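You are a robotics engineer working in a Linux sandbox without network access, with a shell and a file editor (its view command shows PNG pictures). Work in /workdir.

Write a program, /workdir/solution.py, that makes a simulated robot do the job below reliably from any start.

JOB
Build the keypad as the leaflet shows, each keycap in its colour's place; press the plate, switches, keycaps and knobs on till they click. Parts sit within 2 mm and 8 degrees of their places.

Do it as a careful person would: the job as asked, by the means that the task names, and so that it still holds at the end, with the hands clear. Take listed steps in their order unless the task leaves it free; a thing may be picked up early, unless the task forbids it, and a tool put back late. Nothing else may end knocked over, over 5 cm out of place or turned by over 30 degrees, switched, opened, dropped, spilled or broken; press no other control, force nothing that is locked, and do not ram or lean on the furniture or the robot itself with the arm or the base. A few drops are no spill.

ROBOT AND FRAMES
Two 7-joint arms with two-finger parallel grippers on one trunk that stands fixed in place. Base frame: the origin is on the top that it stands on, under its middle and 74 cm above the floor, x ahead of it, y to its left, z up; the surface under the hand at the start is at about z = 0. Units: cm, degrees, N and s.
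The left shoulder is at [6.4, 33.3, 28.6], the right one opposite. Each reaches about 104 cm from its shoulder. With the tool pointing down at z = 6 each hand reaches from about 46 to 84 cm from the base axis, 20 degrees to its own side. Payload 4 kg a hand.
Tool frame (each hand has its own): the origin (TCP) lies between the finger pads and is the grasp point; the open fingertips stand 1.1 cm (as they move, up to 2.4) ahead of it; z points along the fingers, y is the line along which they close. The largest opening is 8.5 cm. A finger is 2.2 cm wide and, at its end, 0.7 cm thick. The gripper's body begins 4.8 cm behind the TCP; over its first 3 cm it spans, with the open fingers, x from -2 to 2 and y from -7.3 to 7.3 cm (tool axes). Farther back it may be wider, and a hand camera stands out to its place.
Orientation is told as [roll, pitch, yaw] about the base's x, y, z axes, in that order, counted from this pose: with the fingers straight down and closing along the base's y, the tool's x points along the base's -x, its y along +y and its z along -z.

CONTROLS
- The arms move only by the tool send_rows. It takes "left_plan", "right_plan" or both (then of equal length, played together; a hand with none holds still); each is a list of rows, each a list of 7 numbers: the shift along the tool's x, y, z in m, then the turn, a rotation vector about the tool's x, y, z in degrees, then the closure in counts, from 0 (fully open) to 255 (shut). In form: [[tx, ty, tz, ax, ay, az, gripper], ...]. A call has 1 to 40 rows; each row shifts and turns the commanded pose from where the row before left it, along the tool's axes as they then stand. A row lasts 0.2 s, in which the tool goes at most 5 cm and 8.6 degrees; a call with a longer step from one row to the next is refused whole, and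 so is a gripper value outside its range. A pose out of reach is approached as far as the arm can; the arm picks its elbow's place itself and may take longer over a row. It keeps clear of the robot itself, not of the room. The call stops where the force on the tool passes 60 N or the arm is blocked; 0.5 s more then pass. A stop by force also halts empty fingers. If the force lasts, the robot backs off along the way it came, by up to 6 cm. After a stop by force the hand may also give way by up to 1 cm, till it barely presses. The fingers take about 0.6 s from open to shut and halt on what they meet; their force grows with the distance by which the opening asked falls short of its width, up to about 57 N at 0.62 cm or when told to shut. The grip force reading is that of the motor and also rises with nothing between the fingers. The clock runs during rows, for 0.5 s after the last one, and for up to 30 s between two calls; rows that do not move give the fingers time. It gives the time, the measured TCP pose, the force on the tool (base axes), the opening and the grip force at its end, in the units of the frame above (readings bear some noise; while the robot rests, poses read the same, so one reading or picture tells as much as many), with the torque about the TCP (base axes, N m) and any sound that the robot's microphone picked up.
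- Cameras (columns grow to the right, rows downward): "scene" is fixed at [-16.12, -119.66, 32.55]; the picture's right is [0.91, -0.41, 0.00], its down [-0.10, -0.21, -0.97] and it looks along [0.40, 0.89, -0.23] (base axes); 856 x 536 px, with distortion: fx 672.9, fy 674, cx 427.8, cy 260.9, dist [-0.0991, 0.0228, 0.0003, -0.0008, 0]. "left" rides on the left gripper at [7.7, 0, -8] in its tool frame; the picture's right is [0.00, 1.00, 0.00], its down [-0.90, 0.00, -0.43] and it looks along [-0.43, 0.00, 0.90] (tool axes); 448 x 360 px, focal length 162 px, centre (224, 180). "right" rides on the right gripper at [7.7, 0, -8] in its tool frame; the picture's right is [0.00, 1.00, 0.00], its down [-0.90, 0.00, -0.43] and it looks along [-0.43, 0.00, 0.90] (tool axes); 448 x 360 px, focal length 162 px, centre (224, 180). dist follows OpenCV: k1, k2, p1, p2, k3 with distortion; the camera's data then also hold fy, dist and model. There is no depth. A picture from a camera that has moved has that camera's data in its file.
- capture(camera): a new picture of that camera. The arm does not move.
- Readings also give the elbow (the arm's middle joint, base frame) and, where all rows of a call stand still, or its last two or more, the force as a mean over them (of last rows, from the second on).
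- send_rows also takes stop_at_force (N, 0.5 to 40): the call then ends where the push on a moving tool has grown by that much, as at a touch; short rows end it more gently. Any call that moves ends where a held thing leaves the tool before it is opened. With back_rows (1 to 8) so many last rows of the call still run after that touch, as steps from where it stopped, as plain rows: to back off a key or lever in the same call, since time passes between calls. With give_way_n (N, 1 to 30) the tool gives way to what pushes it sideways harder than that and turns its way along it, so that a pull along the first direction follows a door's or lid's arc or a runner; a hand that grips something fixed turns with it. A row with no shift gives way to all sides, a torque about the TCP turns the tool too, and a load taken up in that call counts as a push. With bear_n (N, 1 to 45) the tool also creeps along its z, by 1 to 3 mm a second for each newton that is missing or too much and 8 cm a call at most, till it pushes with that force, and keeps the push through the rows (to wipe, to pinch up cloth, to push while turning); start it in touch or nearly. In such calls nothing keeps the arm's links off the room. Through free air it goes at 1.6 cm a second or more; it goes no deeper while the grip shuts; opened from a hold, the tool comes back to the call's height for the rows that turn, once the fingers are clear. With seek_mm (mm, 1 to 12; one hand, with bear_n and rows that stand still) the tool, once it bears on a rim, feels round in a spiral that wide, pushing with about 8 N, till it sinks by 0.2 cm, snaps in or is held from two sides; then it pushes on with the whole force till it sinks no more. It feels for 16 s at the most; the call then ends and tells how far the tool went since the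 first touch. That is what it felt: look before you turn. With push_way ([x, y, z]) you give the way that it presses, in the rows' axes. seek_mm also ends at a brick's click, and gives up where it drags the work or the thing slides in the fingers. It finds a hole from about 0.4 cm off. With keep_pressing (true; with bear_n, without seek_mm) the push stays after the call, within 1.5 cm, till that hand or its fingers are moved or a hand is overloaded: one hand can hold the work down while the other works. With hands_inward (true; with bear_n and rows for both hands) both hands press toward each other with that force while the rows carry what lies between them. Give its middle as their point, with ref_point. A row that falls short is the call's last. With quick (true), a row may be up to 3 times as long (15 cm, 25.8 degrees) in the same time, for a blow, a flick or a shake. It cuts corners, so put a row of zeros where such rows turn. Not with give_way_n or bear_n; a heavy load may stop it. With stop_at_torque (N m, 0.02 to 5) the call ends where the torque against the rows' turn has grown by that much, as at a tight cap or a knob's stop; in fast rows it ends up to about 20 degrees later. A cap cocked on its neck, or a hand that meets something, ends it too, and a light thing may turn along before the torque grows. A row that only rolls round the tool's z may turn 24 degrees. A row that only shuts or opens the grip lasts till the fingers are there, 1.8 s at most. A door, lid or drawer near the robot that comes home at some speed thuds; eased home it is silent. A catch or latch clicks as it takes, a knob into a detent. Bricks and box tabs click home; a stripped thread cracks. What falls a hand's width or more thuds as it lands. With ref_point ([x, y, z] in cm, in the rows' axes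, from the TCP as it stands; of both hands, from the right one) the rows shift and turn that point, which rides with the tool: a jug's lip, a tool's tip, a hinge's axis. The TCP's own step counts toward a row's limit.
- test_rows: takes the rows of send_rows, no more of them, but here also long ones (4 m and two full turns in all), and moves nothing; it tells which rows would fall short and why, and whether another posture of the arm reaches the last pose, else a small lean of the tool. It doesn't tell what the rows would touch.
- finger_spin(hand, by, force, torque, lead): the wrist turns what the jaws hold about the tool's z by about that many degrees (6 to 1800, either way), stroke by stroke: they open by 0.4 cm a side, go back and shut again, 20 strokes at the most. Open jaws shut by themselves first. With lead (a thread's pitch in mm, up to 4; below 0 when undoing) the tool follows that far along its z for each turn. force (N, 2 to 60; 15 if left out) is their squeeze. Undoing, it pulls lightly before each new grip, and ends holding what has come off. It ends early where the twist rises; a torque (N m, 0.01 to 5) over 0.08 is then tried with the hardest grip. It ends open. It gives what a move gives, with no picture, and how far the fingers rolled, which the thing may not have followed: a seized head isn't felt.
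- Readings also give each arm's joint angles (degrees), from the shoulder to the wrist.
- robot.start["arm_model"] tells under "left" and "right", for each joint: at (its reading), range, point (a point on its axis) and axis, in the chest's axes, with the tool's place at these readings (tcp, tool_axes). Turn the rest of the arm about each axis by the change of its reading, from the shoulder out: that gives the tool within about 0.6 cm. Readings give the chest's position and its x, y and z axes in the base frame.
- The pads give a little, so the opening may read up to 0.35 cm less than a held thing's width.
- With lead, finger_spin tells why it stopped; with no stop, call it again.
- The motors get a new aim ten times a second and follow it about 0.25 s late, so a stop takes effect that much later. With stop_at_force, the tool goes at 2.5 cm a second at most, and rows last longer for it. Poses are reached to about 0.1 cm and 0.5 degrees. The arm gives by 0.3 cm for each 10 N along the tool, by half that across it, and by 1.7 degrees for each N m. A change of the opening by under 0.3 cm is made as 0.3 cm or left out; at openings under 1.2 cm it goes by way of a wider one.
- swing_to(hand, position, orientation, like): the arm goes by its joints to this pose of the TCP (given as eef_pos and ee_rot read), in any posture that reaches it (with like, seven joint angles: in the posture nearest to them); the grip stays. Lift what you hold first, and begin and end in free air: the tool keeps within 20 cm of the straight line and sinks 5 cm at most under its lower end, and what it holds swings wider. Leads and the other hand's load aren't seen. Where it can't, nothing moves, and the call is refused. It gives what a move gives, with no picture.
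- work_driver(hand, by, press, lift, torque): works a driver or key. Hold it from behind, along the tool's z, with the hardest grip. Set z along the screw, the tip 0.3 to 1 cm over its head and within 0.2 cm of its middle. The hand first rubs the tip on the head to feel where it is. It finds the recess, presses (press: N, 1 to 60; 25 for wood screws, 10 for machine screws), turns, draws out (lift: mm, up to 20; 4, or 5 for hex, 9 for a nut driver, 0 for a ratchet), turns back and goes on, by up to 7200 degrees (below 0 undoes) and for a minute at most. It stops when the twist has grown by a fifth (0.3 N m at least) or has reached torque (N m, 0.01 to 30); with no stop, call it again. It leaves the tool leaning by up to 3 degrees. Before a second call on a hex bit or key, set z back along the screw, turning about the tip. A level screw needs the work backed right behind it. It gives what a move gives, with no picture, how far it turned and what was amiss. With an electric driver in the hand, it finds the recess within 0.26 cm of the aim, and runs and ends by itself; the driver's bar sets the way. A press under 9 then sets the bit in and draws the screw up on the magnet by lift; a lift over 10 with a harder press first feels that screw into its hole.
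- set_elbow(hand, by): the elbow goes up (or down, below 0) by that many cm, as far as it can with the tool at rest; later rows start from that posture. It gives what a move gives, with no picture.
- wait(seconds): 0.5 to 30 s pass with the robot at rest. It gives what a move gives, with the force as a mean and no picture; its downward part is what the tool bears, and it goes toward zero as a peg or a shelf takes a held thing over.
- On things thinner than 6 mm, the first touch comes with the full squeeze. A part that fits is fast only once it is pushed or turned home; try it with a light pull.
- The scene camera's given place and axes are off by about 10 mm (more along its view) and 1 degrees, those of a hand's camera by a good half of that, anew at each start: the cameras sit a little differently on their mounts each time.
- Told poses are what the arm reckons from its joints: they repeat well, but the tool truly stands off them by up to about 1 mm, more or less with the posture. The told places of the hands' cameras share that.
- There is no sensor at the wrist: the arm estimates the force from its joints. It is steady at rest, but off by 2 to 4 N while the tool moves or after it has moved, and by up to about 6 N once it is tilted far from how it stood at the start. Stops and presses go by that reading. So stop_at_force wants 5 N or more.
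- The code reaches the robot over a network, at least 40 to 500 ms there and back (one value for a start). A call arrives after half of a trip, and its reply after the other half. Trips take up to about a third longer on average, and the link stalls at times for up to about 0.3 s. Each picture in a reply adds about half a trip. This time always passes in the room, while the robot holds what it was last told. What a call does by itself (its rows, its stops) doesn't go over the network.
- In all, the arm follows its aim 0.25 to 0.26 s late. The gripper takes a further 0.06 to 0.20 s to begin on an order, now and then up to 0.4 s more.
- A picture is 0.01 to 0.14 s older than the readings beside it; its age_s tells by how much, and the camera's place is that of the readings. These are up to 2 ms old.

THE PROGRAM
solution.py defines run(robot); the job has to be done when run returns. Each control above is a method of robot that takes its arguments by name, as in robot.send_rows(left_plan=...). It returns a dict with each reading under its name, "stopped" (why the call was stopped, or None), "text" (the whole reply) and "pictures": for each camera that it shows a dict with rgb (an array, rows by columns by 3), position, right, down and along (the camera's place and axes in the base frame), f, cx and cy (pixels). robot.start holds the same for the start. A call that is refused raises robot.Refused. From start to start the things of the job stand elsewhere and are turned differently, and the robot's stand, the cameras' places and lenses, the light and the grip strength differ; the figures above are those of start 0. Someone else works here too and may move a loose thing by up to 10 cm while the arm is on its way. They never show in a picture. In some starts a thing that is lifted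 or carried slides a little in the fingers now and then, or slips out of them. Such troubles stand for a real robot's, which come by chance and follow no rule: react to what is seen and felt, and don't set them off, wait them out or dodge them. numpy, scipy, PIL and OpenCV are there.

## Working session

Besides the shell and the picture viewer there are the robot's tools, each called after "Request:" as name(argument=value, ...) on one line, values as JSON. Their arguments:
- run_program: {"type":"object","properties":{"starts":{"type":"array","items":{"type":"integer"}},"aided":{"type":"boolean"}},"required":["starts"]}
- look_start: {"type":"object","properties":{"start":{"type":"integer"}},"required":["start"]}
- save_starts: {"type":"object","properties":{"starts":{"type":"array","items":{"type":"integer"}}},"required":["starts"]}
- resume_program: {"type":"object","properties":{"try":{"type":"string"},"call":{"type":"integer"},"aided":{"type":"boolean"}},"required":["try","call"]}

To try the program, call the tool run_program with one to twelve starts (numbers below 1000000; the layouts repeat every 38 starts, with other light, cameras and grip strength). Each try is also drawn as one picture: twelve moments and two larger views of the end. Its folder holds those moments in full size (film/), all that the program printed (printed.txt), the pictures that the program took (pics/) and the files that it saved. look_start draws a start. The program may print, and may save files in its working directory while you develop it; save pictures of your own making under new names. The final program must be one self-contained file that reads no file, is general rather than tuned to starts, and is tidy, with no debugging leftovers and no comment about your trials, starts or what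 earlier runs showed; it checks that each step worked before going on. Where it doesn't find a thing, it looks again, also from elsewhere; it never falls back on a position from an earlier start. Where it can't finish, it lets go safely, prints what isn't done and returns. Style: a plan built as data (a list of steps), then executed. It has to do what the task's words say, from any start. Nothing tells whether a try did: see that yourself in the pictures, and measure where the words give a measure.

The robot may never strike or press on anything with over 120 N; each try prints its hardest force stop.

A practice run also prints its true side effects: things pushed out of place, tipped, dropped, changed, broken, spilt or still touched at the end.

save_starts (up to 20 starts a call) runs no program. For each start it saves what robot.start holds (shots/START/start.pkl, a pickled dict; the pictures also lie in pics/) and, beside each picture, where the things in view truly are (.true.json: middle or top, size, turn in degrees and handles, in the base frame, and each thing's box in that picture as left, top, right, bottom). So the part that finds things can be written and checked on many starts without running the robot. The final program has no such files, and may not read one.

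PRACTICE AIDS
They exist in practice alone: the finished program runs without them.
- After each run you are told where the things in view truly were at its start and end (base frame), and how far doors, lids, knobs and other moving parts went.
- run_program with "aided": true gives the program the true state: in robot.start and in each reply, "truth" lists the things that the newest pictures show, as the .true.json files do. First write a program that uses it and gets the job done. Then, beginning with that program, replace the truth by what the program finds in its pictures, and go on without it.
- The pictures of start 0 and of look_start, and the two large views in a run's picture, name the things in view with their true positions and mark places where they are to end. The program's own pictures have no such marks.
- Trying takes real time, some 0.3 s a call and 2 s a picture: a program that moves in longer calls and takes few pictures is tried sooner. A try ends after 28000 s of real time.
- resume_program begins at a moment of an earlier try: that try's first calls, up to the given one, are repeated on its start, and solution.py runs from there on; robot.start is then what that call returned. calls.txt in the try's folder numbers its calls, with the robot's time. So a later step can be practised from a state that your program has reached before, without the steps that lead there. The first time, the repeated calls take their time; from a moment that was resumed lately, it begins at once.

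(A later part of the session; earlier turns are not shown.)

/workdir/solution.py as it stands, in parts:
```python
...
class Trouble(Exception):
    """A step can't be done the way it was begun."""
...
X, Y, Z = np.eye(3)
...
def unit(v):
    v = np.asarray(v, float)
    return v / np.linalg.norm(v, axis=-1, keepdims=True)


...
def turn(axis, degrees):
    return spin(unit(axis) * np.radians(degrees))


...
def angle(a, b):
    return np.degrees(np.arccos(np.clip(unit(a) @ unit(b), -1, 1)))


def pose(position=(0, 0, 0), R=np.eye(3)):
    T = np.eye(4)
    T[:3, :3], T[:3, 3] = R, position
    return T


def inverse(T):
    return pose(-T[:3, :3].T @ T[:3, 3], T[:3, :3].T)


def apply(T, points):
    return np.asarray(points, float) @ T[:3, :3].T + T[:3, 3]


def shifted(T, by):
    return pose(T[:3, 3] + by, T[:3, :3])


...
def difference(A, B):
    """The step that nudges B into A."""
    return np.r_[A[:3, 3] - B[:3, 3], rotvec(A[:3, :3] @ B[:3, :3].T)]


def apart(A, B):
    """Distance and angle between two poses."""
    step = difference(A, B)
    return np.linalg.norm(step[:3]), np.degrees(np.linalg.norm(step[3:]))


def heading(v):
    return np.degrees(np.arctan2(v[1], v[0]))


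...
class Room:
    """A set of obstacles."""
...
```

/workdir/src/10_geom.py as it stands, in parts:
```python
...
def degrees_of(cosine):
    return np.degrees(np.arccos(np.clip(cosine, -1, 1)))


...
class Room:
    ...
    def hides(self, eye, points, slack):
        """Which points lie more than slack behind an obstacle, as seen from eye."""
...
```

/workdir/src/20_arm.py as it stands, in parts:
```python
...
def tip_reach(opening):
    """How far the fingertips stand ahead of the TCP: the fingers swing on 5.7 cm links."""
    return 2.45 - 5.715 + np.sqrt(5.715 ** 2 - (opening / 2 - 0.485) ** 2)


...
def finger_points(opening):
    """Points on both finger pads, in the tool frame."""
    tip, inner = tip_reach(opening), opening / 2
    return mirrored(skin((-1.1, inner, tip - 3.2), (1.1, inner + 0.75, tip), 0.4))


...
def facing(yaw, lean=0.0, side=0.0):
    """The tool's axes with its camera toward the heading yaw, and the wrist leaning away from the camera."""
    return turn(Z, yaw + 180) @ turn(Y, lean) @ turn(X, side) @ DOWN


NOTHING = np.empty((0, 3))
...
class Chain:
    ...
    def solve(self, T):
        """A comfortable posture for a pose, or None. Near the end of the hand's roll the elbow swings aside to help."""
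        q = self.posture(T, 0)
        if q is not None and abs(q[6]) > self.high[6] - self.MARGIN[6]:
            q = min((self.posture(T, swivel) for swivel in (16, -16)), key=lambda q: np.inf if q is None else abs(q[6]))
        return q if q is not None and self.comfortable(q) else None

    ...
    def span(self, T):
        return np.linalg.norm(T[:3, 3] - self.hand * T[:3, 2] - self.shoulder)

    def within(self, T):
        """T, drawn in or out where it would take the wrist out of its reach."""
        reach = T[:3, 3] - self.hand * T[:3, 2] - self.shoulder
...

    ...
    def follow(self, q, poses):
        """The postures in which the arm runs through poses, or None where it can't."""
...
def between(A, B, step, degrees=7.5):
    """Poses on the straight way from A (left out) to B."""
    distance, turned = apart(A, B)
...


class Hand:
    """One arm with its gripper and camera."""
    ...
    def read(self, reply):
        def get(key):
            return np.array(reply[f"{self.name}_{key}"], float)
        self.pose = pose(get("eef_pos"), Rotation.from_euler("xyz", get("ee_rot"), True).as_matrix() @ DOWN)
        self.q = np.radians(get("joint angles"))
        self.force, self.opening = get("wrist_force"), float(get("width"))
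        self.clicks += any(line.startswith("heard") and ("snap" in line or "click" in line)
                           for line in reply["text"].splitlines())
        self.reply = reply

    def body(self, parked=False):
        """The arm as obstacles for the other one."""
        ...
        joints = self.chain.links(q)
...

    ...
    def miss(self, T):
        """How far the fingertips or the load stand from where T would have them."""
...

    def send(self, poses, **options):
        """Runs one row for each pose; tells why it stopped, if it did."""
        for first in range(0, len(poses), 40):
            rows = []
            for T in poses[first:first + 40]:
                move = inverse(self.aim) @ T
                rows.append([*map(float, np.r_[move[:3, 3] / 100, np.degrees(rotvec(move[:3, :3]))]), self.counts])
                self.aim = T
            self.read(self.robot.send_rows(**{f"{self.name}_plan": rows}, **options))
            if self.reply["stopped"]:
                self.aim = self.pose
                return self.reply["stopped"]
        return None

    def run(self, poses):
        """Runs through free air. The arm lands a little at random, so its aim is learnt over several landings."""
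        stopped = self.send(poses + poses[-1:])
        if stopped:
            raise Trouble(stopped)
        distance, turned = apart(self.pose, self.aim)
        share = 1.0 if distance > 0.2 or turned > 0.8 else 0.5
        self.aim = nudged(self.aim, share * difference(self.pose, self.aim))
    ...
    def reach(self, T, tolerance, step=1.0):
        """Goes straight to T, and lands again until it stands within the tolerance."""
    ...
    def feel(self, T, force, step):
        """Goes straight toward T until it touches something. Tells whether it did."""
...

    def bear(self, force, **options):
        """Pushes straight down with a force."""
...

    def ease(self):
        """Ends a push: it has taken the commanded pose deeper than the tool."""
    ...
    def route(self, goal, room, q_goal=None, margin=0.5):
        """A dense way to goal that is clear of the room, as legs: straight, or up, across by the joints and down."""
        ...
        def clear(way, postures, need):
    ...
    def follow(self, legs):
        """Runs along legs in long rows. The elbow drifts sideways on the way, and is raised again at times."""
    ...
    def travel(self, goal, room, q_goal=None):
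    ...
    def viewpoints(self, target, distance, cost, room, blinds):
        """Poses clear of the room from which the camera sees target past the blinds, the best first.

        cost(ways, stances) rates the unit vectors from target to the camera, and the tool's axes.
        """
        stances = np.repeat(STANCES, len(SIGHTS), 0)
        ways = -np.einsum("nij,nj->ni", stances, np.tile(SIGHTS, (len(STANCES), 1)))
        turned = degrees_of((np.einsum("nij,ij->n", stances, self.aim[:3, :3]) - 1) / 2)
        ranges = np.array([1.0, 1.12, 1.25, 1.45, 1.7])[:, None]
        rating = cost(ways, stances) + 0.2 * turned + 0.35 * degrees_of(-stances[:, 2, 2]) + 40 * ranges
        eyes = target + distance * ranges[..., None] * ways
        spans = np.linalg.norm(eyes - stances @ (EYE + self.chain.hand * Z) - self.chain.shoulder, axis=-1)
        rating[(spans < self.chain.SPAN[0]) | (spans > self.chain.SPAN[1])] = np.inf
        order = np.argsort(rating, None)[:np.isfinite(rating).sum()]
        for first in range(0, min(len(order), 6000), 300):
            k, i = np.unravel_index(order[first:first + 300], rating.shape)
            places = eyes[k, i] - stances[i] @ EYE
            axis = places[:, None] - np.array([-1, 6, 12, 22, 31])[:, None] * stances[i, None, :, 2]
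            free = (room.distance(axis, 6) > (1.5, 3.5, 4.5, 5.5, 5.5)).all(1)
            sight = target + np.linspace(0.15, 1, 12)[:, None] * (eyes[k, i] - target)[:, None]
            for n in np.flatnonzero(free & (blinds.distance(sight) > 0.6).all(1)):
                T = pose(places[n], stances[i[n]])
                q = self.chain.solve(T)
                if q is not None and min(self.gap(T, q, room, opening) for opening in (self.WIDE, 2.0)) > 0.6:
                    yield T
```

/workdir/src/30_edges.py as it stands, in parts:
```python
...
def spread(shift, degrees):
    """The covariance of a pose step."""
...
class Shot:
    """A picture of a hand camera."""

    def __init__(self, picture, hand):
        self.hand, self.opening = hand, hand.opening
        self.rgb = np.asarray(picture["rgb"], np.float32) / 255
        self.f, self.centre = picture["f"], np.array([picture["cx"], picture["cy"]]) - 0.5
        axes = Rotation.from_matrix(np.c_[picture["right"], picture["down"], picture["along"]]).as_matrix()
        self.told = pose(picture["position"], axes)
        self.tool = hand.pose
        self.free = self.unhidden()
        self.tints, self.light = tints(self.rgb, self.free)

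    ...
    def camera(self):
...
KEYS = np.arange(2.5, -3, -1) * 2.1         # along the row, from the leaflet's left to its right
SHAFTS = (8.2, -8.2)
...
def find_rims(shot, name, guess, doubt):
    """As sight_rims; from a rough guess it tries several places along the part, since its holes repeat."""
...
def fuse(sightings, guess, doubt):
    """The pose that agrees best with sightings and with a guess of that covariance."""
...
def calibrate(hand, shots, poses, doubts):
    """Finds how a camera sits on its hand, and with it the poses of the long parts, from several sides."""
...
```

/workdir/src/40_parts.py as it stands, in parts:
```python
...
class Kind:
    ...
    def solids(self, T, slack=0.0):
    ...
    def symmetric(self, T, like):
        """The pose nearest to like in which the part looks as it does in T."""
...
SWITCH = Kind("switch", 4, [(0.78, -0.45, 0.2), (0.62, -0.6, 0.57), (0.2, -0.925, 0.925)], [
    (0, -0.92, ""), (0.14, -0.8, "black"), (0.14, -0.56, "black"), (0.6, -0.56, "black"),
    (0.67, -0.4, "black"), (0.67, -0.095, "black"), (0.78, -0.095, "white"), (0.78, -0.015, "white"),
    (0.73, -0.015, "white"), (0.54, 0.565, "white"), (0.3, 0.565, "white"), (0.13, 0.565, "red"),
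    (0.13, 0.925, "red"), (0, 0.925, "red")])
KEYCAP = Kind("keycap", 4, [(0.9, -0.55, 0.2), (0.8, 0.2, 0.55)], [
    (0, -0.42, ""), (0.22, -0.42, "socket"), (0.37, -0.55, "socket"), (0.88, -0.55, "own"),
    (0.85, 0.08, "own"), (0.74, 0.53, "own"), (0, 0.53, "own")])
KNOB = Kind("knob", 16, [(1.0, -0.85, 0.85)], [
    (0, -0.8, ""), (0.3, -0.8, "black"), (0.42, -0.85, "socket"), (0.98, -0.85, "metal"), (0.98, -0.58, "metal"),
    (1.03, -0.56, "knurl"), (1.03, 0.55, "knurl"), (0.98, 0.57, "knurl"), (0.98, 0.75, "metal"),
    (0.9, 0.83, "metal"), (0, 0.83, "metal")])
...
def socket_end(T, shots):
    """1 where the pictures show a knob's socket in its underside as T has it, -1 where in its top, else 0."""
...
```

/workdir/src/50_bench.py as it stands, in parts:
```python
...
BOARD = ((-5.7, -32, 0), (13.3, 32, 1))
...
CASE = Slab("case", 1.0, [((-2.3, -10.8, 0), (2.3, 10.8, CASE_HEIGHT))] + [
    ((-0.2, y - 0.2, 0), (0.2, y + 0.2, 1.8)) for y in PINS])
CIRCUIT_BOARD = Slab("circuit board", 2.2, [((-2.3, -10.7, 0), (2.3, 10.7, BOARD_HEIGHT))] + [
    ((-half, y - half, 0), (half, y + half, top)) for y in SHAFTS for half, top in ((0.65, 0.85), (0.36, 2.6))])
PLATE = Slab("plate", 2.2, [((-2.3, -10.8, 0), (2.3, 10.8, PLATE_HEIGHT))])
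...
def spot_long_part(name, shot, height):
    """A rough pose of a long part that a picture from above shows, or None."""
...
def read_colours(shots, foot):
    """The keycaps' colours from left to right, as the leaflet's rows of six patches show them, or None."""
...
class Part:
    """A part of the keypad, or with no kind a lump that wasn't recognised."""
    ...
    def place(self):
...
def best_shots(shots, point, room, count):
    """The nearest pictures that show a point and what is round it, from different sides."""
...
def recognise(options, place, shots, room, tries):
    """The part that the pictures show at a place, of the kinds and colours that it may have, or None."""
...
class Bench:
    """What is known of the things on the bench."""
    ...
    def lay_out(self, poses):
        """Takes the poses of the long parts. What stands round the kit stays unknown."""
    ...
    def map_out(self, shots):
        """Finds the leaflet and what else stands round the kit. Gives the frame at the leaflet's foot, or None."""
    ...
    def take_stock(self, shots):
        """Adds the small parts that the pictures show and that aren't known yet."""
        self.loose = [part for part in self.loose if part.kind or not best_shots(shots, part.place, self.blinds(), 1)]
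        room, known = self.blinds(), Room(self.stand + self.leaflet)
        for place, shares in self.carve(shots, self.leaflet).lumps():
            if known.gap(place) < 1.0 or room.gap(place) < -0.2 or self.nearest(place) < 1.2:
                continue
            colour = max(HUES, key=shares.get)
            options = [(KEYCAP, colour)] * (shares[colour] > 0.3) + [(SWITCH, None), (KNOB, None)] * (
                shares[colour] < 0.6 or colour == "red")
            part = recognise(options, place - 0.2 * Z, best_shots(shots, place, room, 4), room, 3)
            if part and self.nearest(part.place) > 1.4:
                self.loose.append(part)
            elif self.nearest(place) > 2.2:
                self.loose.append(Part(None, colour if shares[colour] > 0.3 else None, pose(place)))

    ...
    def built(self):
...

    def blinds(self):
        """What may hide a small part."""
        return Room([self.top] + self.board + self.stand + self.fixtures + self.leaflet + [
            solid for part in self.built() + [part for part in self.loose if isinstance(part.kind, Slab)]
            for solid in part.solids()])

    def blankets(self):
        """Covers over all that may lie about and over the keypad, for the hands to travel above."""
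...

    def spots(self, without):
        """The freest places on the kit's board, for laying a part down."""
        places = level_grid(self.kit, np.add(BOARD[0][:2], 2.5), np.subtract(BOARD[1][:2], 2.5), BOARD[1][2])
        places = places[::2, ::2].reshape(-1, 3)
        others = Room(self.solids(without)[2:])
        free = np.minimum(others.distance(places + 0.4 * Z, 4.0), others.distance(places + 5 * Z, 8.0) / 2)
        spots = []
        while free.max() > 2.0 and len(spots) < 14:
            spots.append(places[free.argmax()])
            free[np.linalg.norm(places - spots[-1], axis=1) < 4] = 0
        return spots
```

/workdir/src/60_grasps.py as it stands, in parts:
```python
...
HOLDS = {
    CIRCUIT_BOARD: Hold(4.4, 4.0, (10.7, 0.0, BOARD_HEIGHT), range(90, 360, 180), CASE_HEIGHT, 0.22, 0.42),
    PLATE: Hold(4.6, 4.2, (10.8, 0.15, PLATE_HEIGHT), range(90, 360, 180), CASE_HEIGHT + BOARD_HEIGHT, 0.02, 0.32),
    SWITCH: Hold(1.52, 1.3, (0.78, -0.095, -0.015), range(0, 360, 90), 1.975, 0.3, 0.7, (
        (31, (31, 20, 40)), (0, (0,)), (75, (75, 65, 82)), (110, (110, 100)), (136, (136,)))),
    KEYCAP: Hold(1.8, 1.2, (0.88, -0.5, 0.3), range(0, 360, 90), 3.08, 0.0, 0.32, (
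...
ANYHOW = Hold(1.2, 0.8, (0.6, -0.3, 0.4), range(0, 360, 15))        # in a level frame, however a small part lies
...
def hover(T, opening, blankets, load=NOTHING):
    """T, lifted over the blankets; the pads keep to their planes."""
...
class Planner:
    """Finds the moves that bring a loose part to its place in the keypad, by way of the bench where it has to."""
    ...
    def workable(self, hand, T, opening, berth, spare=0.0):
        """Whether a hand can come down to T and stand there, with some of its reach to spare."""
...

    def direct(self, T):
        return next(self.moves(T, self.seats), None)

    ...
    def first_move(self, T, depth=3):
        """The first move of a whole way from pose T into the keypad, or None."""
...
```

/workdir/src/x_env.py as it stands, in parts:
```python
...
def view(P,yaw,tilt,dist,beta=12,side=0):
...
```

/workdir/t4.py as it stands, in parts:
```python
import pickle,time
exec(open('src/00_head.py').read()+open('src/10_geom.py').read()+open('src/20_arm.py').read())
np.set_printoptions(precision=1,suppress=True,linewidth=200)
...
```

```bash
cd /workdir && python3 - <<'E'
s=open('src/20_arm.py').read()
s=s.replace('''        self.clicks += any(line.startswith("heard") and ("snap" in line or "click" in line)
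                           for line in reply["text"].splitlines())
        self.reply = reply
''','''        self.listen(reply)

    def listen(self, reply):
        self.clicks += any(line.startswith("heard") and ("snap" in line or "click" in line)
                           for line in reply["text"].splitlines())

    def picture(self):
        reply = self.robot.capture(camera=self.name)
        self.listen(reply)
        return reply["pictures"][self.name]
''')
s=s.replace('''            self.read(self.robot.send_rows(**{f"{self.name}_plan": rows}, **options))
            if self.reply["stopped"]:
                self.aim = self.pose
                return self.reply["stopped"]
        return None

    def run(self, poses):
        """Runs through free air. The arm lands a little at random, so its aim is learnt over several landings."""
        stopped = self.send(poses + poses[-1:])
        if stopped:
            raise Trouble(stopped)
        distance, turned = apart(self.pose, self.aim)
''','''            reply = self.robot.send_rows(**{f"{self.name}_plan": rows}, **options)
            self.read(reply)
            if reply["stopped"]:
                self.aim = self.pose
                return reply["stopped"]
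        return None

    def run(self, poses):
        """Runs through free air. The arm lands a little at random, so its aim is learnt over several landings."""
        stopped = self.send(poses + poses[-1:])
        if stopped:
            raise Trouble(stopped)
        distance, turned = apart(self.pose, self.aim)
''')
s=s.replace('''        """Poses clear of the room from which the camera sees target past the blinds, the best first.
''','''        """Rated poses clear of the room from which the camera sees target past the blinds, the best first.
''')
s=s.replace('''                    yield T
''','''                    yield rating[k[n], i[n]], T
''')
open('src/20_arm.py','w').write(s)

s=open('src/30_edges.py').read()
s=s.replace('''    def __init__(self, picture, hand):
        self.hand, self.opening = hand, hand.opening
''','''    def __init__(self, hand):
        picture = hand.picture()
        self.hand, self.opening = hand, hand.opening
''')
open('src/30_edges.py','w').write(s)

s=open('src/50_bench.py').read()
s=s.replace('''    def blinds(self):
        """What may hide a small part."""
        return Room([self.top] + self.board + self.stand + self.fixtures + self.leaflet + [
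            solid for part in self.built() + [part for part in self.loose if isinstance(part.kind, Slab)]
            for solid in part.solids()])
''','''    def blinds(self, without=None):
        """What is known to hide a part."""
        return Room([self.top] + self.board + self.stand + self.fixtures + self.leaflet + [
            solid for part in self.built() + self.loose if part.kind and part is not without for solid in part.solids()])
''')
s=s.replace('''        self.loose = [part for part in self.loose if part.kind or not best_shots(shots, part.place, self.blinds(), 1)]
        room, known = self.blinds(), Room(self.stand + self.leaflet)
''','''        room, known = self.blinds(), Room(self.stand + self.leaflet)
        self.loose = [part for part in self.loose if part.kind or not best_shots(shots, part.place, room, 1)]
''')
s=s.replace('''    def spots(self, without):
        """The freest places on the kit's board, for laying a part down."""''','''    def settled(self, kind, T):
        """A pose found in pictures, set right on the bench or the kit's board where it lies on one of them."""
        if angle(T[:3, 2], Z) < 7 and min(abs(T[2, 3] + kind.low - level) for level in (0, BOARD[1][2])) < 0.3:
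            T = pose(T[:3, 3], turn(Z, heading(T[:3, 0])))
        gaps = apply(T, kind.points)[:, 2].min() - np.array([0, BOARD[1][2]])
        gap = gaps[np.abs(gaps).argmin()]
        return shifted(T, -gap * Z) if abs(gap) < 0.3 else T

    def spots(self, without):
        """The freest places on the kit's board, for laying a part down."""''')
open('src/50_bench.py','w').write(s)

s=open('src/60_grasps.py').read()
s=s.replace('''    def direct(self, T):''','''    def fingertip_pose(self, point):
        """The hand and the pose in which the lower edge of its shut fingertips stands on a point of the keypad."""
        options = []
        for hand, yaw, lean in itertools.product(self.hands, (90, 270), (*range(10, 41, 5), *range(-40, -9, 5))):
            R = self.home[:3, :3] @ facing(yaw, lean)
            T = pose(point - R @ (-0.85 * np.sign(lean), 0, tip_reach(0)), R)
            options.append((abs(lean) + 0.3 * apart(T, hand.aim)[1] + 60 * self.hands.index(hand)
                            + 2 * max(hand.chain.span(T) - 66, 0), hand, T))
        return next(((hand, T) for _, hand, T in sorted(options, key=lambda option: option[0])
                     if self.workable(hand, shifted(T, 0.3 * Z), 0.0, self.CARES[1][1], 0.5)), None)

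    def direct(self, T):''')
open('src/60_grasps.py','w').write(s)
E
cat > src/70_job.py <<'E'


# ---------------------------------------------------------------- looking round

LOOKOUTS = ((25, -43), (25, -25), (25, -62), (30, -5), (20, -45))
# Each hand's views of its half of the kit, as (x, y, distance, the heading of its camera) in the kit's frame
SURVEYS = {
    "right": [(7.3, y, 20, 0) for y in (-32, -17, -2, 13)]
    + [(6.3, y, 15, yaw) for y, yaw in ((13, 90), (11, 180), (7, 270), (-11, 270), (-13, 180), (-9, 90))]
    + [(-5.7, y, 20, 90) for y in (-2, -17, -32)],
    "left": [(-5.7, y, 20, 180) for y in (41, 27, 13)]
    + [(6.3, y, 15, yaw) for y, yaw in ((10, 180), (10, 270), (13, 340), (14, 90), (13, 20))]
    + [(8.3, y, 20, 0) for y in (27, 41)]}
SLANTS = ((0, 0, 1), (-0.3, 0.35, 1), (0.2, -0.4, 1))       # from where it looks, each time that it looks again


def toward(way, yaw=None):
    """Rates views by how near they come from a direction, and with the camera toward a heading."""
    return lambda ways, stances: 1.5 * degrees_of(ways @ unit(way)) + (
        0 if yaw is None else 0.6 * degrees_of(stances[:, :, 0] @ turn(Z, yaw) @ X))


def afresh(shots, place):
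    """Rates views by how well they look down aslant on a place, from another side than shots."""
    used = [unit(shot.camera[:3, 3] - place) for shot in shots]
    return lambda ways, stances: 1.2 * np.maximum(np.abs(degrees_of(ways[:, 2]) - 37) - 8, 0) + sum(
        70 * np.exp(-(degrees_of(ways @ way) / 42) ** 2) for way in used)


def endwise(axis):
    """Rates views by how well they show either end of a thing."""
    return lambda ways, stances: 2 * np.maximum(degrees_of(np.abs(ways @ axis)), 42)


class Scout:
    """Moves the hands round the bench and finds the parts on it. One hand works while the other is parked."""

    def __init__(self, robot):
        self.hands = [Hand(robot, "right", pose((14, -68, 26), facing(0))),
                      Hand(robot, "left", pose((29, 17, 26), facing(90)))]      # the working one first
        self.bench = Bench([hand.chain.shoulder for hand in self.hands])

    def air(self, hand, without=None, parked=False):
        """The room in which a hand travels."""
        other = self.hands[hand is self.hands[0]]
        return Room(self.bench.solids(without) + self.bench.blankets() + other.body(parked))

    def park(self, hand):
        if hand.miss(hand.park) > 3:
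            hand.travel(hand.park, self.air(hand))

    def use(self, hand):
        if hand is not self.hands[0]:
            self.hands.reverse()
        self.park(self.hands[1])

    def look(self, target, distance, cost, hands=None, part=None):
        """A picture of target by the hand that gets the best view, or None."""
        views = [(rating + 30 * self.hands.index(hand), hand, T) for hand in hands or self.hands
                 for rating, T in itertools.islice(hand.viewpoints(
                     target, distance, cost, self.air(hand, parked=True), self.bench.blinds(part)), 6)]
        for _, hand, T in sorted(views, key=lambda view: view[0]):
            self.use(hand)
            legs = hand.route(T, self.air(hand))
            if legs:
                hand.follow(legs)
                hand.grip(Hand.WIDE)
                return Shot(hand)
        return None

    def survey(self, hand, slant):
        shots = [self.look(apply(self.bench.kit, (x, y, 1)), distance, toward(np.add(slant, 0.015 * x * X), yaw), [hand])
                 for x, y, distance, yaw in SURVEYS[hand.name]]
        return [shot for shot in shots if shot]

    def find_kit(self):
        """The rough poses of the long parts."""
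        for x, y in LOOKOUTS:
            shot = self.look(np.array([x, y, 0.0]), 36, toward(Z))
            poses = {kind.name: shot and spot_long_part(kind.name, shot, kind.level) for kind in (CASE, CIRCUIT_BOARD, PLATE)}
            if all(T is not None for T in poses.values()):
                return poses
        raise Trouble("the kit isn't to be seen")

    def get_to_know(self):
        """Finds the kit, how the cameras sit, the leaflet and the parts. Gives the keycaps' colours in their order."""
        for hand in self.hands:
            x, y, z = hand.aim[:3, 3]
            hand.line(pose((min(x, 33), y, max(z, 26)), hand.aim[:3, :3]), 3.0)
        poses, doubt, shots = self.find_kit(), spread((1, 1, 0.04), (0.1, 0.1, 2)), []
        for slant in SLANTS:
            sure = True
            for hand in sorted(self.hands, key=lambda hand: hand.name, reverse=True):
                self.bench.lay_out(poses)
                shots += self.survey(hand, slant)
                poses, sightings = calibrate(hand, [shot for shot in shots if shot.hand is hand], poses,
                                             dict.fromkeys(poses, doubt))
                doubt, sure = spread((0.07, 0.07, 0.04), 0.1), sure and len(sightings) >= 5
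            self.bench.lay_out(poses)
            foot = self.bench.map_out(shots)
            colours = foot is not None and read_colours(shots, foot)
            if sure and colours:
                self.bench.take_stock(shots)
                return colours
        raise Trouble("the kit or the leaflet can't be made out")

    def search_round(self, place):
        """Takes stock of what lies round a place."""
        shots = []
        for x, y in ((1, 1), (-1, 1), (-1, -1), (1, -1), (0, 0)):
            shots.append(self.look(np.r_[place[:2] + 3 * np.array([x, y]), 1.5], 19, toward((0.25 * x, 0.25 * y, 1))))
        self.bench.take_stock([shot for shot in shots if shot])

    def search_all(self, slant):
        self.bench.take_stock([shot for hand in list(self.hands) for shot in self.survey(hand, slant)])

    def sight_long(self, part, guess, doubt, shot):
        """What a picture tells of a long part that may be hidden in places, or None."""
        hiding = Room([solid for other in self.bench.built() + self.bench.loose
                       if other.kind and other.kind is not part.kind and other.place[2] > guess[2, 3] - 0.1
                       for solid in other.solids(0.05)])
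        sighting = sight_rims(shot, part.kind.name, guess, doubt, lambda points: hiding.hides(shot.camera[:3, 3], points, 0))
        return sighting if sighting.match > 0.5 else None

    def inspect_long(self, part):
        """The pose of a long part, as two new pictures show it, or None."""
        guess, doubt = part.pose, spread((0.3, 0.3, 0.2), (1, 1, 1.5))
        for again in (False, True):
            if again:
                shot = self.look(part.place, 34, toward(Z), part=part)
                guess, doubt = shot and spot_long_part(part.kind.name, shot, 1.6), spread((1, 1, 0.6), (2, 4, 2))
                if guess is None:
                    break
            shots = [self.look(apply(guess, (0, y, 0.5)), 16, toward(Z), part=part) for y in (4, -4)]
            sightings = [find_rims(shot, part.kind.name, guess, doubt) for shot in shots if shot]
            if sightings and sightings[-1].match > 0.5:
                last = sightings[-1].pose
                return fuse([s for s in sightings if s.match > 0.5 and apart(s.pose, last)[0] < 0.4], guess, doubt)
        return None

    def inspect_small(self, part):
        """The small part at a place, as new pictures from near show it, or None."""
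        options = [(part.kind, part.colour)] if part.kind else [(SWITCH, None), (KNOB, None)] + [
            (KEYCAP, part.colour)] * bool(part.colour)
        room, shots, found = self.bench.blinds(part), [], None
        for _ in range(3):
            shot = self.look(part.place, 12, afresh(shots, part.place), self.hands[:1] if shots else None, part)
            shots += [shot] if shot else []
            found = recognise(options, part.place, shots[-2:], room, 6) if len(shots) > 1 else None
            if found:
                break
        if found and found.kind is KNOB:
            if not socket_end(found.pose, shots):
                shots += filter(None, [self.look(found.place, 12, endwise(found.pose[:3, 2]), part=part)])
            if socket_end(found.pose, shots) < 0:
                found.pose = found.pose @ pose(R=turn(X, 180))
        return found

    def inspect(self, part):
        """Looks closely at a loose part and corrects what is known of it. Tells whether it is there."""
        if isinstance(part.kind, Slab):
            T = self.inspect_long(part)
            if T is None:
                raise Trouble(f"the {part.kind.name} isn't to be seen")
            part.pose = T
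            return True
        found = self.inspect_small(part)
        if found:
            part.kind, part.colour, part.pose = found.kind, found.colour, self.bench.settled(found.kind, found.pose)
            return True
        self.bench.loose.remove(part)
        if part.kind:
            self.search_round(part.place)
        return False


# ---------------------------------------------------------------- the job

@dataclass
class Step:
    """One part, and its place along the keypad."""
    kind: object
    along: float = 0.0
    colour: str = None

    @property
    def home(self):
        return pose((0, self.along, HOLDS[self.kind].home))

    def __str__(self):
        return " ".join(filter(None, (self.colour, self.kind.name, f"at {self.along:+.1f}" * bool(self.along))))


def leaflet_steps(colours):
    return ([Step(CIRCUIT_BOARD), Step(PLATE)] + [Step(SWITCH, y) for y in KEYS]
            + [Step(KEYCAP, y, colour) for y, colour in zip(KEYS, colours)] + [Step(KNOB, y) for y in SHAFTS])


class Builder(Scout):
    """Fits the parts."""

    ATTEMPTS = 12       # of moves for one part

    def __init__(self, robot):
        super().__init__(robot)
        self.held = None        # the part in the working hand, and the move that took it
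        self.heard = 0          # the clicks before this step

    @property
    def clicked(self):
        return sum(hand.clicks for hand in self.hands) > self.heard

    def above(self, hand, T):
        return hover(T, hand.opening, Room(self.bench.blankets()), hand.load)

    def suitable(self, step):
        """Yields the parts for a step, each just looked at. It searches ever more widely for them."""
        home, seen = (self.bench.keypad @ step.home)[:3, 3], []
        for slant in SLANTS:
            while True:
                parts = [part for part in self.bench.loose if part not in seen and (
                    part.kind is None or (part.kind, part.colour) == (step.kind, step.colour))]
                if not parts or len(seen) > 24:
                    break
                part = min(parts, key=lambda part: (part.kind is None, np.linalg.norm(part.place - home) > 2.5,
                                                    len(part.failures) > 1, part.tilt > 40, -part.place[1]))
                seen.append(part)
                if self.inspect(part) and (part.kind, part.colour) == (step.kind, step.colour):
                    yield part
            if any(part in self.bench.loose and (part.kind, part.colour) == (step.kind, step.colour) for part in seen):
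                return
            self.search_all(slant)

    def sits(self, part, step):
        """Whether a part lies in its seat, so that only a press is missing."""
        home = self.bench.keypad @ step.home
        if isinstance(part.kind, Slab):
            off = apply(inverse(home) @ part.pose, [10 * Y, -10 * Y])
            return np.abs(np.abs(off[:, :2]) - 10 * Y[:2]).max() < 0.3 and off[:, 2].max() < 0.3 + 0.1 * (part.kind is PLATE)
        off = difference(part.kind.symmetric(part.pose, home), home)
        return (np.linalg.norm(off[:2]) < 0.3 and off[2] < HOLDS[part.kind].caught + 0.15
                and np.degrees(np.linalg.norm(off[3:])) < 18)

    def measure(self, part, guess, doubt, shot, shifts=(np.zeros(3),)):
        """The pose of a part near a guess, in one picture."""
        if isinstance(part.kind, Slab):
            sightings = [self.sight_long(part, shifted(guess, shift), doubt, shot) for shift in shifts]
            if any(sightings):
                return fuse([max(filter(None, sightings), key=lambda s: s.match)], guess, doubt)
        else:
            room = self.bench.blinds(part)
            fits = [refine(part.kind, part.colour, [shot], shifted(guess, shift), doubt, room, 12) for shift in shifts]
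            fit = max(fits, key=lambda fit: fit.score + 0.3 * (fit is fits[0]))
            if fit.convincing:
                return fit.pose
        raise Trouble(f"the {part.kind.name} isn't where it should be")

    def take(self, part, move):
        hand, long = move.hand, isinstance(part.kind, Slab)
        self.use(hand)
        part.pose = move.start
        part.failures.append(part.pose @ move.grip)
        hand.grip(move.opening)
        hand.travel(self.above(hand, part.pose @ move.grip), self.air(hand))
        seen = self.measure(part, part.pose, spread((0.12, 0.12, 0.03), (0.3, 0.3, 0.5) if long else (1, 1, 2.5)), Shot(hand))
        if apart(seen, part.pose)[0] > 0.35:
            raise Trouble(f"the {part.kind.name} has moved")
        part.pose = seen
        T = part.pose @ move.grip
        hand.reach(self.above(hand, T), 0.1)
        if hand.feel(T, 8, 0.3):
            if hand.miss(T) > 0.25:
                raise Trouble(f"the fingers meet something by the {part.kind.name}")
        elif hand.miss(T) > 0.1:
            hand.reach(T, 0.1)
        grip = inverse(part.pose) @ hand.pose
        hand.grip(move.hold.asked)
        if not move.hold.asked + 0.07 < hand.opening < max(move.opening - 0.3, move.hold.width + 0.3):
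            raise Trouble(f"the fingers miss the {part.kind.name}")
        grip[:3, 3] -= grip[:3, 1] * (grip[:3, 1] @ (grip[:3, 3] - move.grip[:3, 3]))      # they have centred it
        self.held, move.grip = (part, move), grip
        hand.load = apply(inverse(grip), part.kind.points)
        hand.line(self.above(hand, shifted(hand.aim, 0.3 * Z)), 1.0)

    def let_go(self, hand):
        """Opens the fingers and lifts them clear."""
        hand.grip(hand.opening + 0.85)
        self.held, hand.load = None, NOTHING
        hand.line(self.above(hand, hand.aim), 1.0)

    def lay_down(self, part, move, goal):
        hand = move.hand
        hand.travel(self.above(hand, goal @ move.grip), self.air(hand, part))
        hand.feel(goal @ move.grip, 6, 0.3)
        self.let_go(hand)

    def sight_keypad(self, shot):
        """The keypad's pose, as the topmost of its long parts shows in a picture."""
        top = [part for part in self.bench.fitted if isinstance(part.kind, Slab)][-1]
        for doubt in (spread((0.15, 0.15, 0.08), (0.15, 0.3, 0.5)), spread((0.5, 0.5, 0.08), (0.15, 0.3, 1.5))):
            guess = self.bench.keypad @ top.pose
            sighting = self.sight_long(top, guess, doubt, shot)
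            if sighting:
                T = fuse([sighting], guess, doubt) @ inverse(top.pose)
                self.bench.keypad = pose(np.r_[T[:2, 3], CASE.level], turn(Z, heading(T[:3, 0])))
                return T
        raise Trouble("the keypad isn't where it should be")

    def aim_at_seat(self, part, move, seat):
        """Holds a part beside the keypad and measures both in one picture. Gives the part's pose at home."""
        hand, long = move.hand, isinstance(part.kind, Slab)
        over = self.above(hand, self.bench.keypad @ seat @ move.grip)
        beside = hand.chain.within(shifted(over, self.bench.keypad[:3, 0] * (6.0 if long else 4.5)))
        q = hand.chain.solve(over)
        postures = None if q is None else hand.chain.follow(q, between(over, beside, 1.0))
        if postures is None:
            raise Trouble(f"the {part.kind.name} has turned in the fingers")
        hand.travel(beside, self.air(hand, part), postures[-1])
        shot, axes = Shot(hand), np.kron(np.eye(2), hand.pose[:3, :3])
        doubt = spread((0.2, 0.05, 0.15), (2, 3, 0.3)) if long else spread((0.1, 0.03, 0.1), (6 if part.kind is SWITCH else 2, 4, 1))
        shifts = [np.zeros(3), -0.3 * Z, 0.3 * hand.pose[:3, 0], -0.3 * hand.pose[:3, 0]]
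        part.pose = self.measure(part, hand.pose @ inverse(move.grip), axes @ doubt @ axes.T, shot, shifts)
        if part.kind is KNOB:
            part.pose = KNOB.symmetric(part.pose, hand.pose @ inverse(move.grip))
        move.grip = inverse(part.pose) @ hand.pose
        hand.load = apply(inverse(move.grip), part.kind.points)
        return self.sight_keypad(shot) @ seat

    def insert(self, part, move):
        """Sets a held part into its seat."""
        hand, hold, seat = move.hand, move.hold, inverse(self.bench.keypad) @ move.goal

        def height():
            return (hand.pose @ inverse(move.grip))[2, 3] - home[2, 3]

        for _ in range(3):
            home = self.aim_at_seat(part, move, seat)
            T = home @ move.grip
            hand.line(self.above(hand, T))
            hand.reach(shifted(T, Z * (hold.caught + 0.65)), 0.06)
            hand.feel(shifted(T, -0.05 * Z), 6, 0.12)
            if height() > hold.caught and part.kind is not SWITCH and not self.clicked:
                hand.bear(10, seek_mm=3)
                hand.ease()
            if height() <= hold.caught or self.clicked:
                part.pose = shifted(home, Z * 0.2 * (part.kind in (SWITCH, PLATE)))
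                return
            hand.line(self.above(hand, hand.aim), 1.0)
        raise Trouble(f"the {part.kind.name} doesn't go in")

    def press(self, hand):
        """Presses straight down, harder each time, until a part clicks."""
        for force in (10, 16, 23, 31, 38, 45):
            if self.clicked or hand.bear(force):
                break
        hand.ease()

    def press_with_fingertips(self, part, step):
        top = apply(part.pose, Z * part.kind.points[:, 2].max())
        found = Planner(self.bench, self.hands, part, self.bench.keypad @ step.home).fingertip_pose(top)
        if found is None:
            raise Trouble(f"no hand gets at the {part.kind.name} to press it")
        hand, T = found
        self.use(hand)
        hand.grip(0)
        hand.travel(self.above(hand, T), self.air(hand))
        hand.reach(shifted(T, 0.7 * Z), 0.08)
        if hand.feel(shifted(T, -0.6 * Z), 6, 0.15):
            self.press(hand)
        hand.line(self.above(hand, hand.aim), 1.0)

    def mount(self, part, move, step):
        """Takes a part to the keypad and lets it go there. A keycap or knob is pressed on while it is held."""
        self.insert(part, move)
        if part.kind in (KEYCAP, KNOB):
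            self.press(move.hand)
        self.let_go(move.hand)
        move.hand.grip(max(move.hand.opening, 4.0))
        shot, long = Shot(move.hand), isinstance(part.kind, Slab)
        self.sight_keypad(shot) if not long else None
        part.pose = self.measure(part, part.pose, spread((0.1, 0.1, 0.25), (2, 2, 0.5)) if long else spread(0.1, 5), shot)

    def recover(self):
        """Gets the working hand clear and empty; what it holds goes back where it lay."""
        hand = self.hands[0]
        hand.ease()
        if self.held:
            part, move = self.held
            hand.send([hand.aim])
            if hand.opening > move.hold.asked + 0.07:
                hand.line(self.above(hand, shifted(hand.aim, 0.3 * Z)), 1.0)
                part.pose = move.start
                return self.lay_down(part, move, move.start)
            part.pose = pose(np.r_[(hand.pose @ inverse(move.grip))[:2, 3], move.start[2, 3]], move.start[:3, :3])
        if self.held or Room(self.bench.blankets()).gap(apply(hand.pose, finger_points(round(hand.opening, 1)))) < 0.3:
            self.let_go(hand)

    def advance(self, step):
        """Makes one move toward a step. Gives the part once it is fitted."""
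        blocked = []
        for part in self.suitable(step):
            if not self.sits(part, step):
                move = Planner(self.bench, self.hands, part, self.bench.keypad @ step.home).first_move(part.pose)
                if move is None:
                    blocked.append(part)
                    continue
                self.take(part, move)
                if move.rest is not None:
                    self.lay_down(part, move, move.goal)
                    part.pose = move.rest
                    part.failures.clear()
                    return None
                self.mount(part, move, step)
                if not self.sits(part, step):
                    raise Trouble(f"the {part.kind.name} doesn't sit right")
            if part.kind is not CIRCUIT_BOARD and not self.clicked:
                self.press_with_fingertips(part, step)
                if not self.clicked:
                    raise Trouble(f"the {part.kind.name} doesn't click")
            return part
        raise Trouble(f"no hand gets at the {step.kind.name}" if blocked else f"the {step.kind.name} isn't to be found")

    def fit(self, step):
        """Does a step. Tells whether it worked."""
        self.heard = sum(hand.clicks for hand in self.hands)
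        for _ in range(self.ATTEMPTS):
            try:
                part = self.advance(step)
            except Trouble as trouble:
                print(f"{step}: {trouble}")
                self.recover()
                continue
            if part:
                self.bench.loose.remove(part)
                self.bench.fitted.append(Part(part.kind, part.colour, step.home))
                return True
        return False


def run(robot):
    builder = Builder(robot)
    steps = leaflet_steps(builder.get_to_know())
    for step in steps:
        if not builder.fit(step):
            print("not done:", step)
            break
    for hand in builder.hands:
        builder.park(hand)
E
cat > src/z_debug.py <<'E'


# ================= development log only
import pickle, time, traceback
np.set_printoptions(precision=2, suppress=True, linewidth=220)
class D:
    f = None; calls = 0; t = 0; truth = []; depth = 0; shots = []; tag = ''; last = None; reply = None
NAMES = {'switch': 'key switch', 'keycap': 'square keycap', 'knob': 'encoder knob', 'plate': 'switch plate', 'circuit board': 'keypad circuit board', 'case': 'keypad case'}
def log(*a):
    print('%4d %6.1f' % (D.calls, D.t), ' ' * D.depth, *a, file=D.f, flush=True)
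def tf(T):
    return '%s y%.0f l%.0f s%.0f' % (T[:3, 3], heading(T[:3, 0]), np.degrees(np.arcsin(np.clip(T[2, 0], -1, 1))), np.degrees(np.arcsin(np.clip(T[2, 1], -1, 1))))
def pf(kind, T):
    s = '%s t%.0f y%.0f' % (T[:3, 3], angle(T[:3, 2], Z), heading(T[:3, 0]))
    if kind is None: return s
    c = apply(T, Z * (kind.points[:, 2].max() + kind.points[:, 2].min()) / 2)
    C = [t for t in D.truth if t['name'] == NAMES[kind.name]]
    if C:
        t = min(C, key=lambda t: np.linalg.norm(c - t['centre']))
        s += ' TRUE err %s t%s y%s' % (c - t['centre'], t.get('tilt'), t.get('yaw'))
    return s
class Spy:
    def __init__(s, r): s.r = r; s.start = r.start; s.Refused = r.Refused
    def __getattr__(s, n):
        def call(**k):
            r = getattr(s.r, n)(**k); D.calls += 1; D.t = r.get('t', D.t); D.reply = r
            if n == 'capture':
                D.truth = r.get('truth') or []; D.last = {k: v for k, v in r['pictures'][k['camera']].items() if k != 'rgb'}
            h = [l for l in r['text'].splitlines() if l.startswith('heard') or 'first touch' in l or 'short' in l]
            if h or r.get('stopped'): log('!', n, (r.get('stopped') or '')[:110], *[l[:160] for l in h if not l.startswith('stopped')])
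            return r
        return call
def wrap(cls, name, before=None, after=None):
    old = getattr(cls, name)
    def new(self, *a, **k):
        if before: log(name, before(self, *a, **k))
        D.depth += 1; c = time.process_time()
        try: r = old(self, *a, **k)
        except Trouble as e:
            if not getattr(e, 'logged', 0): log('TROUBLE in', name, e); e.logged = 1
            raise
        finally: D.depth -= 1
        if after:
            s = after(self, r, *a, **k)
            if s is not None: log(name, '=', s, '(%.0fs)' % (time.process_time() - c) if time.process_time() - c > 4 else '')
        return r
    setattr(cls, name, new)
def shot_after(s, r, hand):
    D.shots.append(dict(call=D.calls, cam=hand.name, pic=D.last, truth=D.truth, pose=hand.pose, opening=hand.opening, mount=hand.mount, calibrated=hand.calibrated, tag=D.tag)); s.call = D.calls
wrap(Shot, '__init__', None, shot_after)
def mv(m):
    if m is None: return 'none'
    return '%s%s open %.1f %s -> %s %s' % (m.hand.name, '*' * (m.hold is ANYHOW), m.opening, tf(m.start @ m.grip), tf(m.goal @ m.grip), 'SEAT' if m.rest is None else 'release %.0f rest %.0f' % (angle(m.goal[:3, 2], Z), angle(m.rest[:3, 2], Z)))
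def setag(t): D.tag = t; return t
wrap(Builder, 'fit', lambda s, st: '=========== ' + str(st), lambda s, r, st: r)
wrap(Scout, 'get_to_know', None, lambda s, r: '%s keypad %s mounts %s' % (r, tf(s.bench.keypad), [h.mount[:3, 3] for h in s.hands]))
wrap(Bench, 'take_stock', None, lambda s, r, sh: ' '.join('%s%s%s' % (p.colour or (p.kind.name[:2] if p.kind else ''), '' if p.kind else '?', np.r_[p.place[:2].round(), round(p.tilt)].astype(int)) for p in s.loose))
wrap(Bench, 'map_out', None, lambda s, r, sh: None if r is None else r[:3, 3])
wrap(Scout, 'look', None, lambda s, r, *a, **k: 'NO VIEW of %s' % a[0] if r is None else None)
wrap(Scout, 'inspect', lambda s, p: setag('inspect %s %s' % (p.kind and p.kind.name, p.place)), lambda s, r, p: '%s %s %s' % (r, s.hands[0].name, pf(p.kind, p.pose)))
wrap(Scout, 'search_round', lambda s, p: setag('search %s' % p)); wrap(Scout, 'search_all', lambda s, p: setag('search all'))
wrap(Builder, 'take', lambda s, p, m: setag('take') and mv(m), lambda s, r, p, m: 'opening %.2f' % m.hand.opening)
wrap(Builder, 'measure', None, lambda s, r, p, g, *a: '%s | moved %s | %s' % (pf(p.kind, r), difference(r, g) * (1, 1, 1, 57, 57, 57), D.fit))
wrap(Builder, 'sight_keypad', None, lambda s, r, sh: '%s y%.2f %s' % (r[:3, 3], heading(r[:3, 0]), D.fit))
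wrap(Builder, 'aim_at_seat', lambda s, *a: setag('beside')); wrap(Builder, 'lay_down', lambda s, p, m, g: g[:3, 3]); wrap(Builder, 'insert'); wrap(Builder, 'mount')
wrap(Builder, 'recover', lambda s: ''); wrap(Builder, 'press_with_fingertips', lambda s, *a: ''); wrap(Builder, 'advance')
wrap(Builder, 'let_go', lambda s, h: setag('let go'))
def hs(h): return 'F %s w %.2f' % (h.force.round(1), h.opening)
wrap(Hand, 'feel', None, lambda h, r, T, *a: '%s off %s %s' % (r, difference(h.pose, T)[:3], hs(h)))
wrap(Hand, 'reach', None, lambda h, r, T, *a: 'off %s' % (difference(h.pose, T) * (1, 1, 1, 57, 57, 57)) if h.miss(T) > a[0] else None)
wrap(Hand, 'bear', None, lambda h, r, f, **k: '%s %s tip %s %s' % (f, k, apply(h.pose, Z * tip_reach(h.opening)), hs(h)))
wrap(Hand, 'travel', None, lambda h, r, T, *a: 'OFF %s' % difference(h.pose, T)[:3] if h.miss(T) > 0.5 else None)
wrap(Hand, 'route', None, lambda h, r, T, *a: 'NONE to %s' % tf(T) if r is None else None)
_refine, _rims, _run, _print = refine, sight_rims, run, print
D.fit = ''
def refine(*a, **k):
    r = _refine(*a, **k); D.fit = 'gains %s' % r.gains.mean(0).round(1); return r
def sight_rims(*a, **k):
    r = _rims(*a, **k); D.fit = 'match %.2f' % r.match; return r
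def run(robot):
    D.f = open('log.txt', 'w'); t0 = time.time()
    try: _run(Spy(robot))
    except Exception: traceback.print_exc(file=D.f); print(traceback.format_exc()[-600:])
    finally:
        pickle.dump(D.shots, open('shots.pkl', 'wb')); D.f.flush()
        print('calls', D.calls, 'shots', len(D.shots), 'sim', round(D.t), 'cpu', round(time.process_time()), 'real', round(time.time() - t0))
E
cat > mk.sh <<'E'
#!/bin/bash
# ./mk.sh = final program; ./mk.sh d = with the development log
cd /workdir; cat src/[0-9][0-9]_*.py > solution.py
[ "$1" = d ] && cat src/z_debug.py >> solution.py
python3 -m py_compile solution.py
E
for f in src/30_edges.py src/40_parts.py src/50_bench.py; do head -c1 $f | xxd | head -1; done; ./mk.sh d; python3 -m pyflakes solution.py 2>&1 | head
```

```text
python3.13: No module named pyflakesbash: xxd: command not found
bash: xxd: command not found
bash: xxd: command not found
```

Request:
run_program(starts=[0,23], aided=true)

```text
start 0: the program ran to its end; ended at 138 s after 68 calls; force stops 0; side effects: none; picture: runs/017_start0/film.png
truly, at the start (base frame, cm): keypad circuit board middle [31.3, -30.4, 3.5], turned -90.0 degrees; switch plate middle [31.3, -55.6, 2.5], turned -90.0 degrees; key switch middle [22.6, -8.4, 0.9], turned 20.0 degrees; key switch middle [18.9, -29.4, 1.9], turned -61.0 degrees; key switch middle [33.1, -15.6, 1.9], turned 161.0 degrees; key switch middle [26.3, -18.1, 1.9], turned -70.0 degrees; square keycap middle [16.5, -49.7, 1.6], turned -68.0 degrees; square keycap middle [14.2, -68.0, 0.9], turned 16.0 degrees; square keycap middle [27.2, -66.4, 1.6], turned -36.0 degrees; square keycap middle [28.3, -41.0, 1.6], turned 159.0 degrees; square keycap middle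 [16.6, -45.6, 1.6], turned 161.0 degrees; square keycap middle [16.7, -73.8, 1.6], turned 13.0 degrees; encoder knob middle [32.2, -9.3, 0.9], turned 77.0 degrees; encoder knob middle [23.9, -76.8, 1.0], turned -179.0 degrees; keypad leaflet middle [45.4, -43.7, 13.3], turned -90.0 degrees; badge tin middle [27.0, -3.0, 0.9], turned -100.0 degrees
truly, at the end (base frame, cm): keypad circuit board middle [31.3, -30.4, 3.5], turned -90.0 degrees; switch plate middle [31.3, -55.6, 2.5], turned -90.0 degrees; key switch middle [22.6, -8.4, 0.9], turned 20.0 degrees; key switch middle [18.9, -29.4, 1.9], turned -61.0 degrees; key switch middle [33.1, -15.6, 1.9], turned 161.0 degrees; key switch middle [12.5, -9.3, 0.7], turned -163.0 degrees; key switch middle [26.3, -18.1, 1.9], turned -70.0 degrees; square keycap middle [16.5, -49.7, 1.6], turned -68.0 degrees; square keycap middle [14.2, -68.0, 0.9], turned 16.0 degrees; square keycap middle [27.2, -66.4, 1.6], turned -36.0 degrees; square keycap middle [28.3, -41.0, 1.6], turned 159.0 degrees; square keycap middle [16.6, -45.6, 1.6], turned 161.0 degrees; square keycap middle [16.7, -73.8, 1.6], turned 13.0 degrees; encoder knob middle [32.2, -9.3, 0.9], turned 77.0 degrees; encoder knob middle [23.9, -76.8, 1.0], turned -179.0 degrees; badge tin middle [27.0, -3.0, 0.9], turned -100.0 degrees
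~~~~~~~~^^
  File "solution.py", line 2184, in new
    try: r = old(self, *a, **k)
             ~~~^^^^^^^^^^^^^^^
  File "solution.py", line 1801, in get_to_know
    self.bench.take_stock(shots)
    ~~~~~~~~~~~~~~~~~~~~~^^^^^^^
  File "solution.py", line 2184, in new
    try: r = old(self, *a, **k)
             ~~~^^^^^^^^^^^^^^^
  File "solution.py", line 1374, in take_stock
    options = [(KEYCAP, colour)] * (shares[colour] > 0.3) + [(SWITCH, None), (KNOB, None)] * (
              ~~~~~~~~~~~~~~~~~~~^~~~~~~~~~~~~~~~~~~~~~~~
TypeError: can't multiply sequence by non-int of type 'numpy.bool'

calls 68 shots 24 sim 138 cpu 28 real 130

start 23: the program ran to its end; ended at 152 s after 70 calls; force stops 0; side effects: none; picture: runs/017_start23/film.png
truly, at the start (base frame, cm): keypad circuit board middle [31.3, -30.4, 3.5], turned -90.0 degrees; switch plate middle [31.3, -55.6, 2.5], turned -90.0 degrees; key switch middle [36.2, -14.9, 0.9], turned 157.0 degrees; key switch middle [26.2, -48.5, 1.9], turned -94.0 degrees; key switch middle [18.5, -56.5, 1.9], turned 3.0 degrees; key switch middle [26.9, -35.7, 1.9], turned 100.0 degrees; key switch middle [15.0, -9.1, 0.9], turned -117.0 degrees; key switch middle [16.5, -40.2, 1.9], turned -114.0 degrees; square keycap middle [30.3, -34.4, 1.6], turned 55.0 degrees; square keycap middle [20.9, -74.7, 1.6], turned -12.0 degrees; square keycap middle [34.4, -74.3, 1.6], turned 78.0 degrees; square keycap middle [36.2, -69.9, 0.6], turned 113.0 degrees; square keycap middle [23.3, -68.6, 1.6], turned 36.0 degrees; square keycap middle [14.9, -74.6, 0.6], turned -173.0 degrees; encoder knob middle [16.4, -20.8, 1.9], turned -47.0 degrees; encoder knob middle [29.2, -72.4, 1.9], turned -110.0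 degrees
truly, at the end (base frame, cm): keypad circuit board middle [31.3, -30.4, 3.5], turned -90.0 degrees; switch plate middle [31.3, -55.6, 2.5], turned -90.0 degrees; key switch middle [36.2, -14.9, 0.9], turned 157.0 degrees; key switch middle [26.2, -48.5, 1.9], turned -94.0 degrees; key switch middle [18.5, -56.5, 1.9], turned 3.0 degrees; key switch middle [26.9, -35.7, 1.9], turned 100.0 degrees; key switch middle [15.0, -9.1, 0.9], turned -117.0 degrees; key switch middle [16.5, -40.2, 1.9], turned -114.0 degrees; square keycap middle [30.3, -34.4, 1.6], turned 55.0 degrees; square keycap middle [20.9, -74.7, 1.6], turned -12.0 degrees; square keycap middle [34.4, -74.3, 1.6], turned 78.0 degrees; square keycap middle [36.2, -69.9, 0.6], turned 113.0 degrees; square keycap middle [23.3, -68.6, 1.6], turned 36.0 degrees; square keycap middle [14.9, -74.6, 0.6], turned -173.0 degrees; encoder knob middle [16.4, -20.8, 1.9], turned -47.0 degrees; encoder knob middle [29.2, -72.4, 1.9], turned -110.0 degrees
~~~~~~~~^^
  File "solution.py", line 2184, in new
    try: r = old(self, *a, **k)
             ~~~^^^^^^^^^^^^^^^
  File "solution.py", line 1801, in get_to_know
    self.bench.take_stock(shots)
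    ~~~~~~~~~~~~~~~~~~~~~^^^^^^^
  File "solution.py", line 2184, in new
    try: r = old(self, *a, **k)
             ~~~^^^^^^^^^^^^^^^
  File "solution.py", line 1374, in take_stock
    options = [(KEYCAP, colour)] * (shares[colour] > 0.3) + [(SWITCH, None), (KNOB, None)] * (
              ~~~~~~~~~~~~~~~~~~~^~~~~~~~~~~~~~~~~~~~~~~~
TypeError: can't multiply sequence by non-int of type 'numpy.bool'

calls 70 shots 24 sim 152 cpu 28 real 138
```

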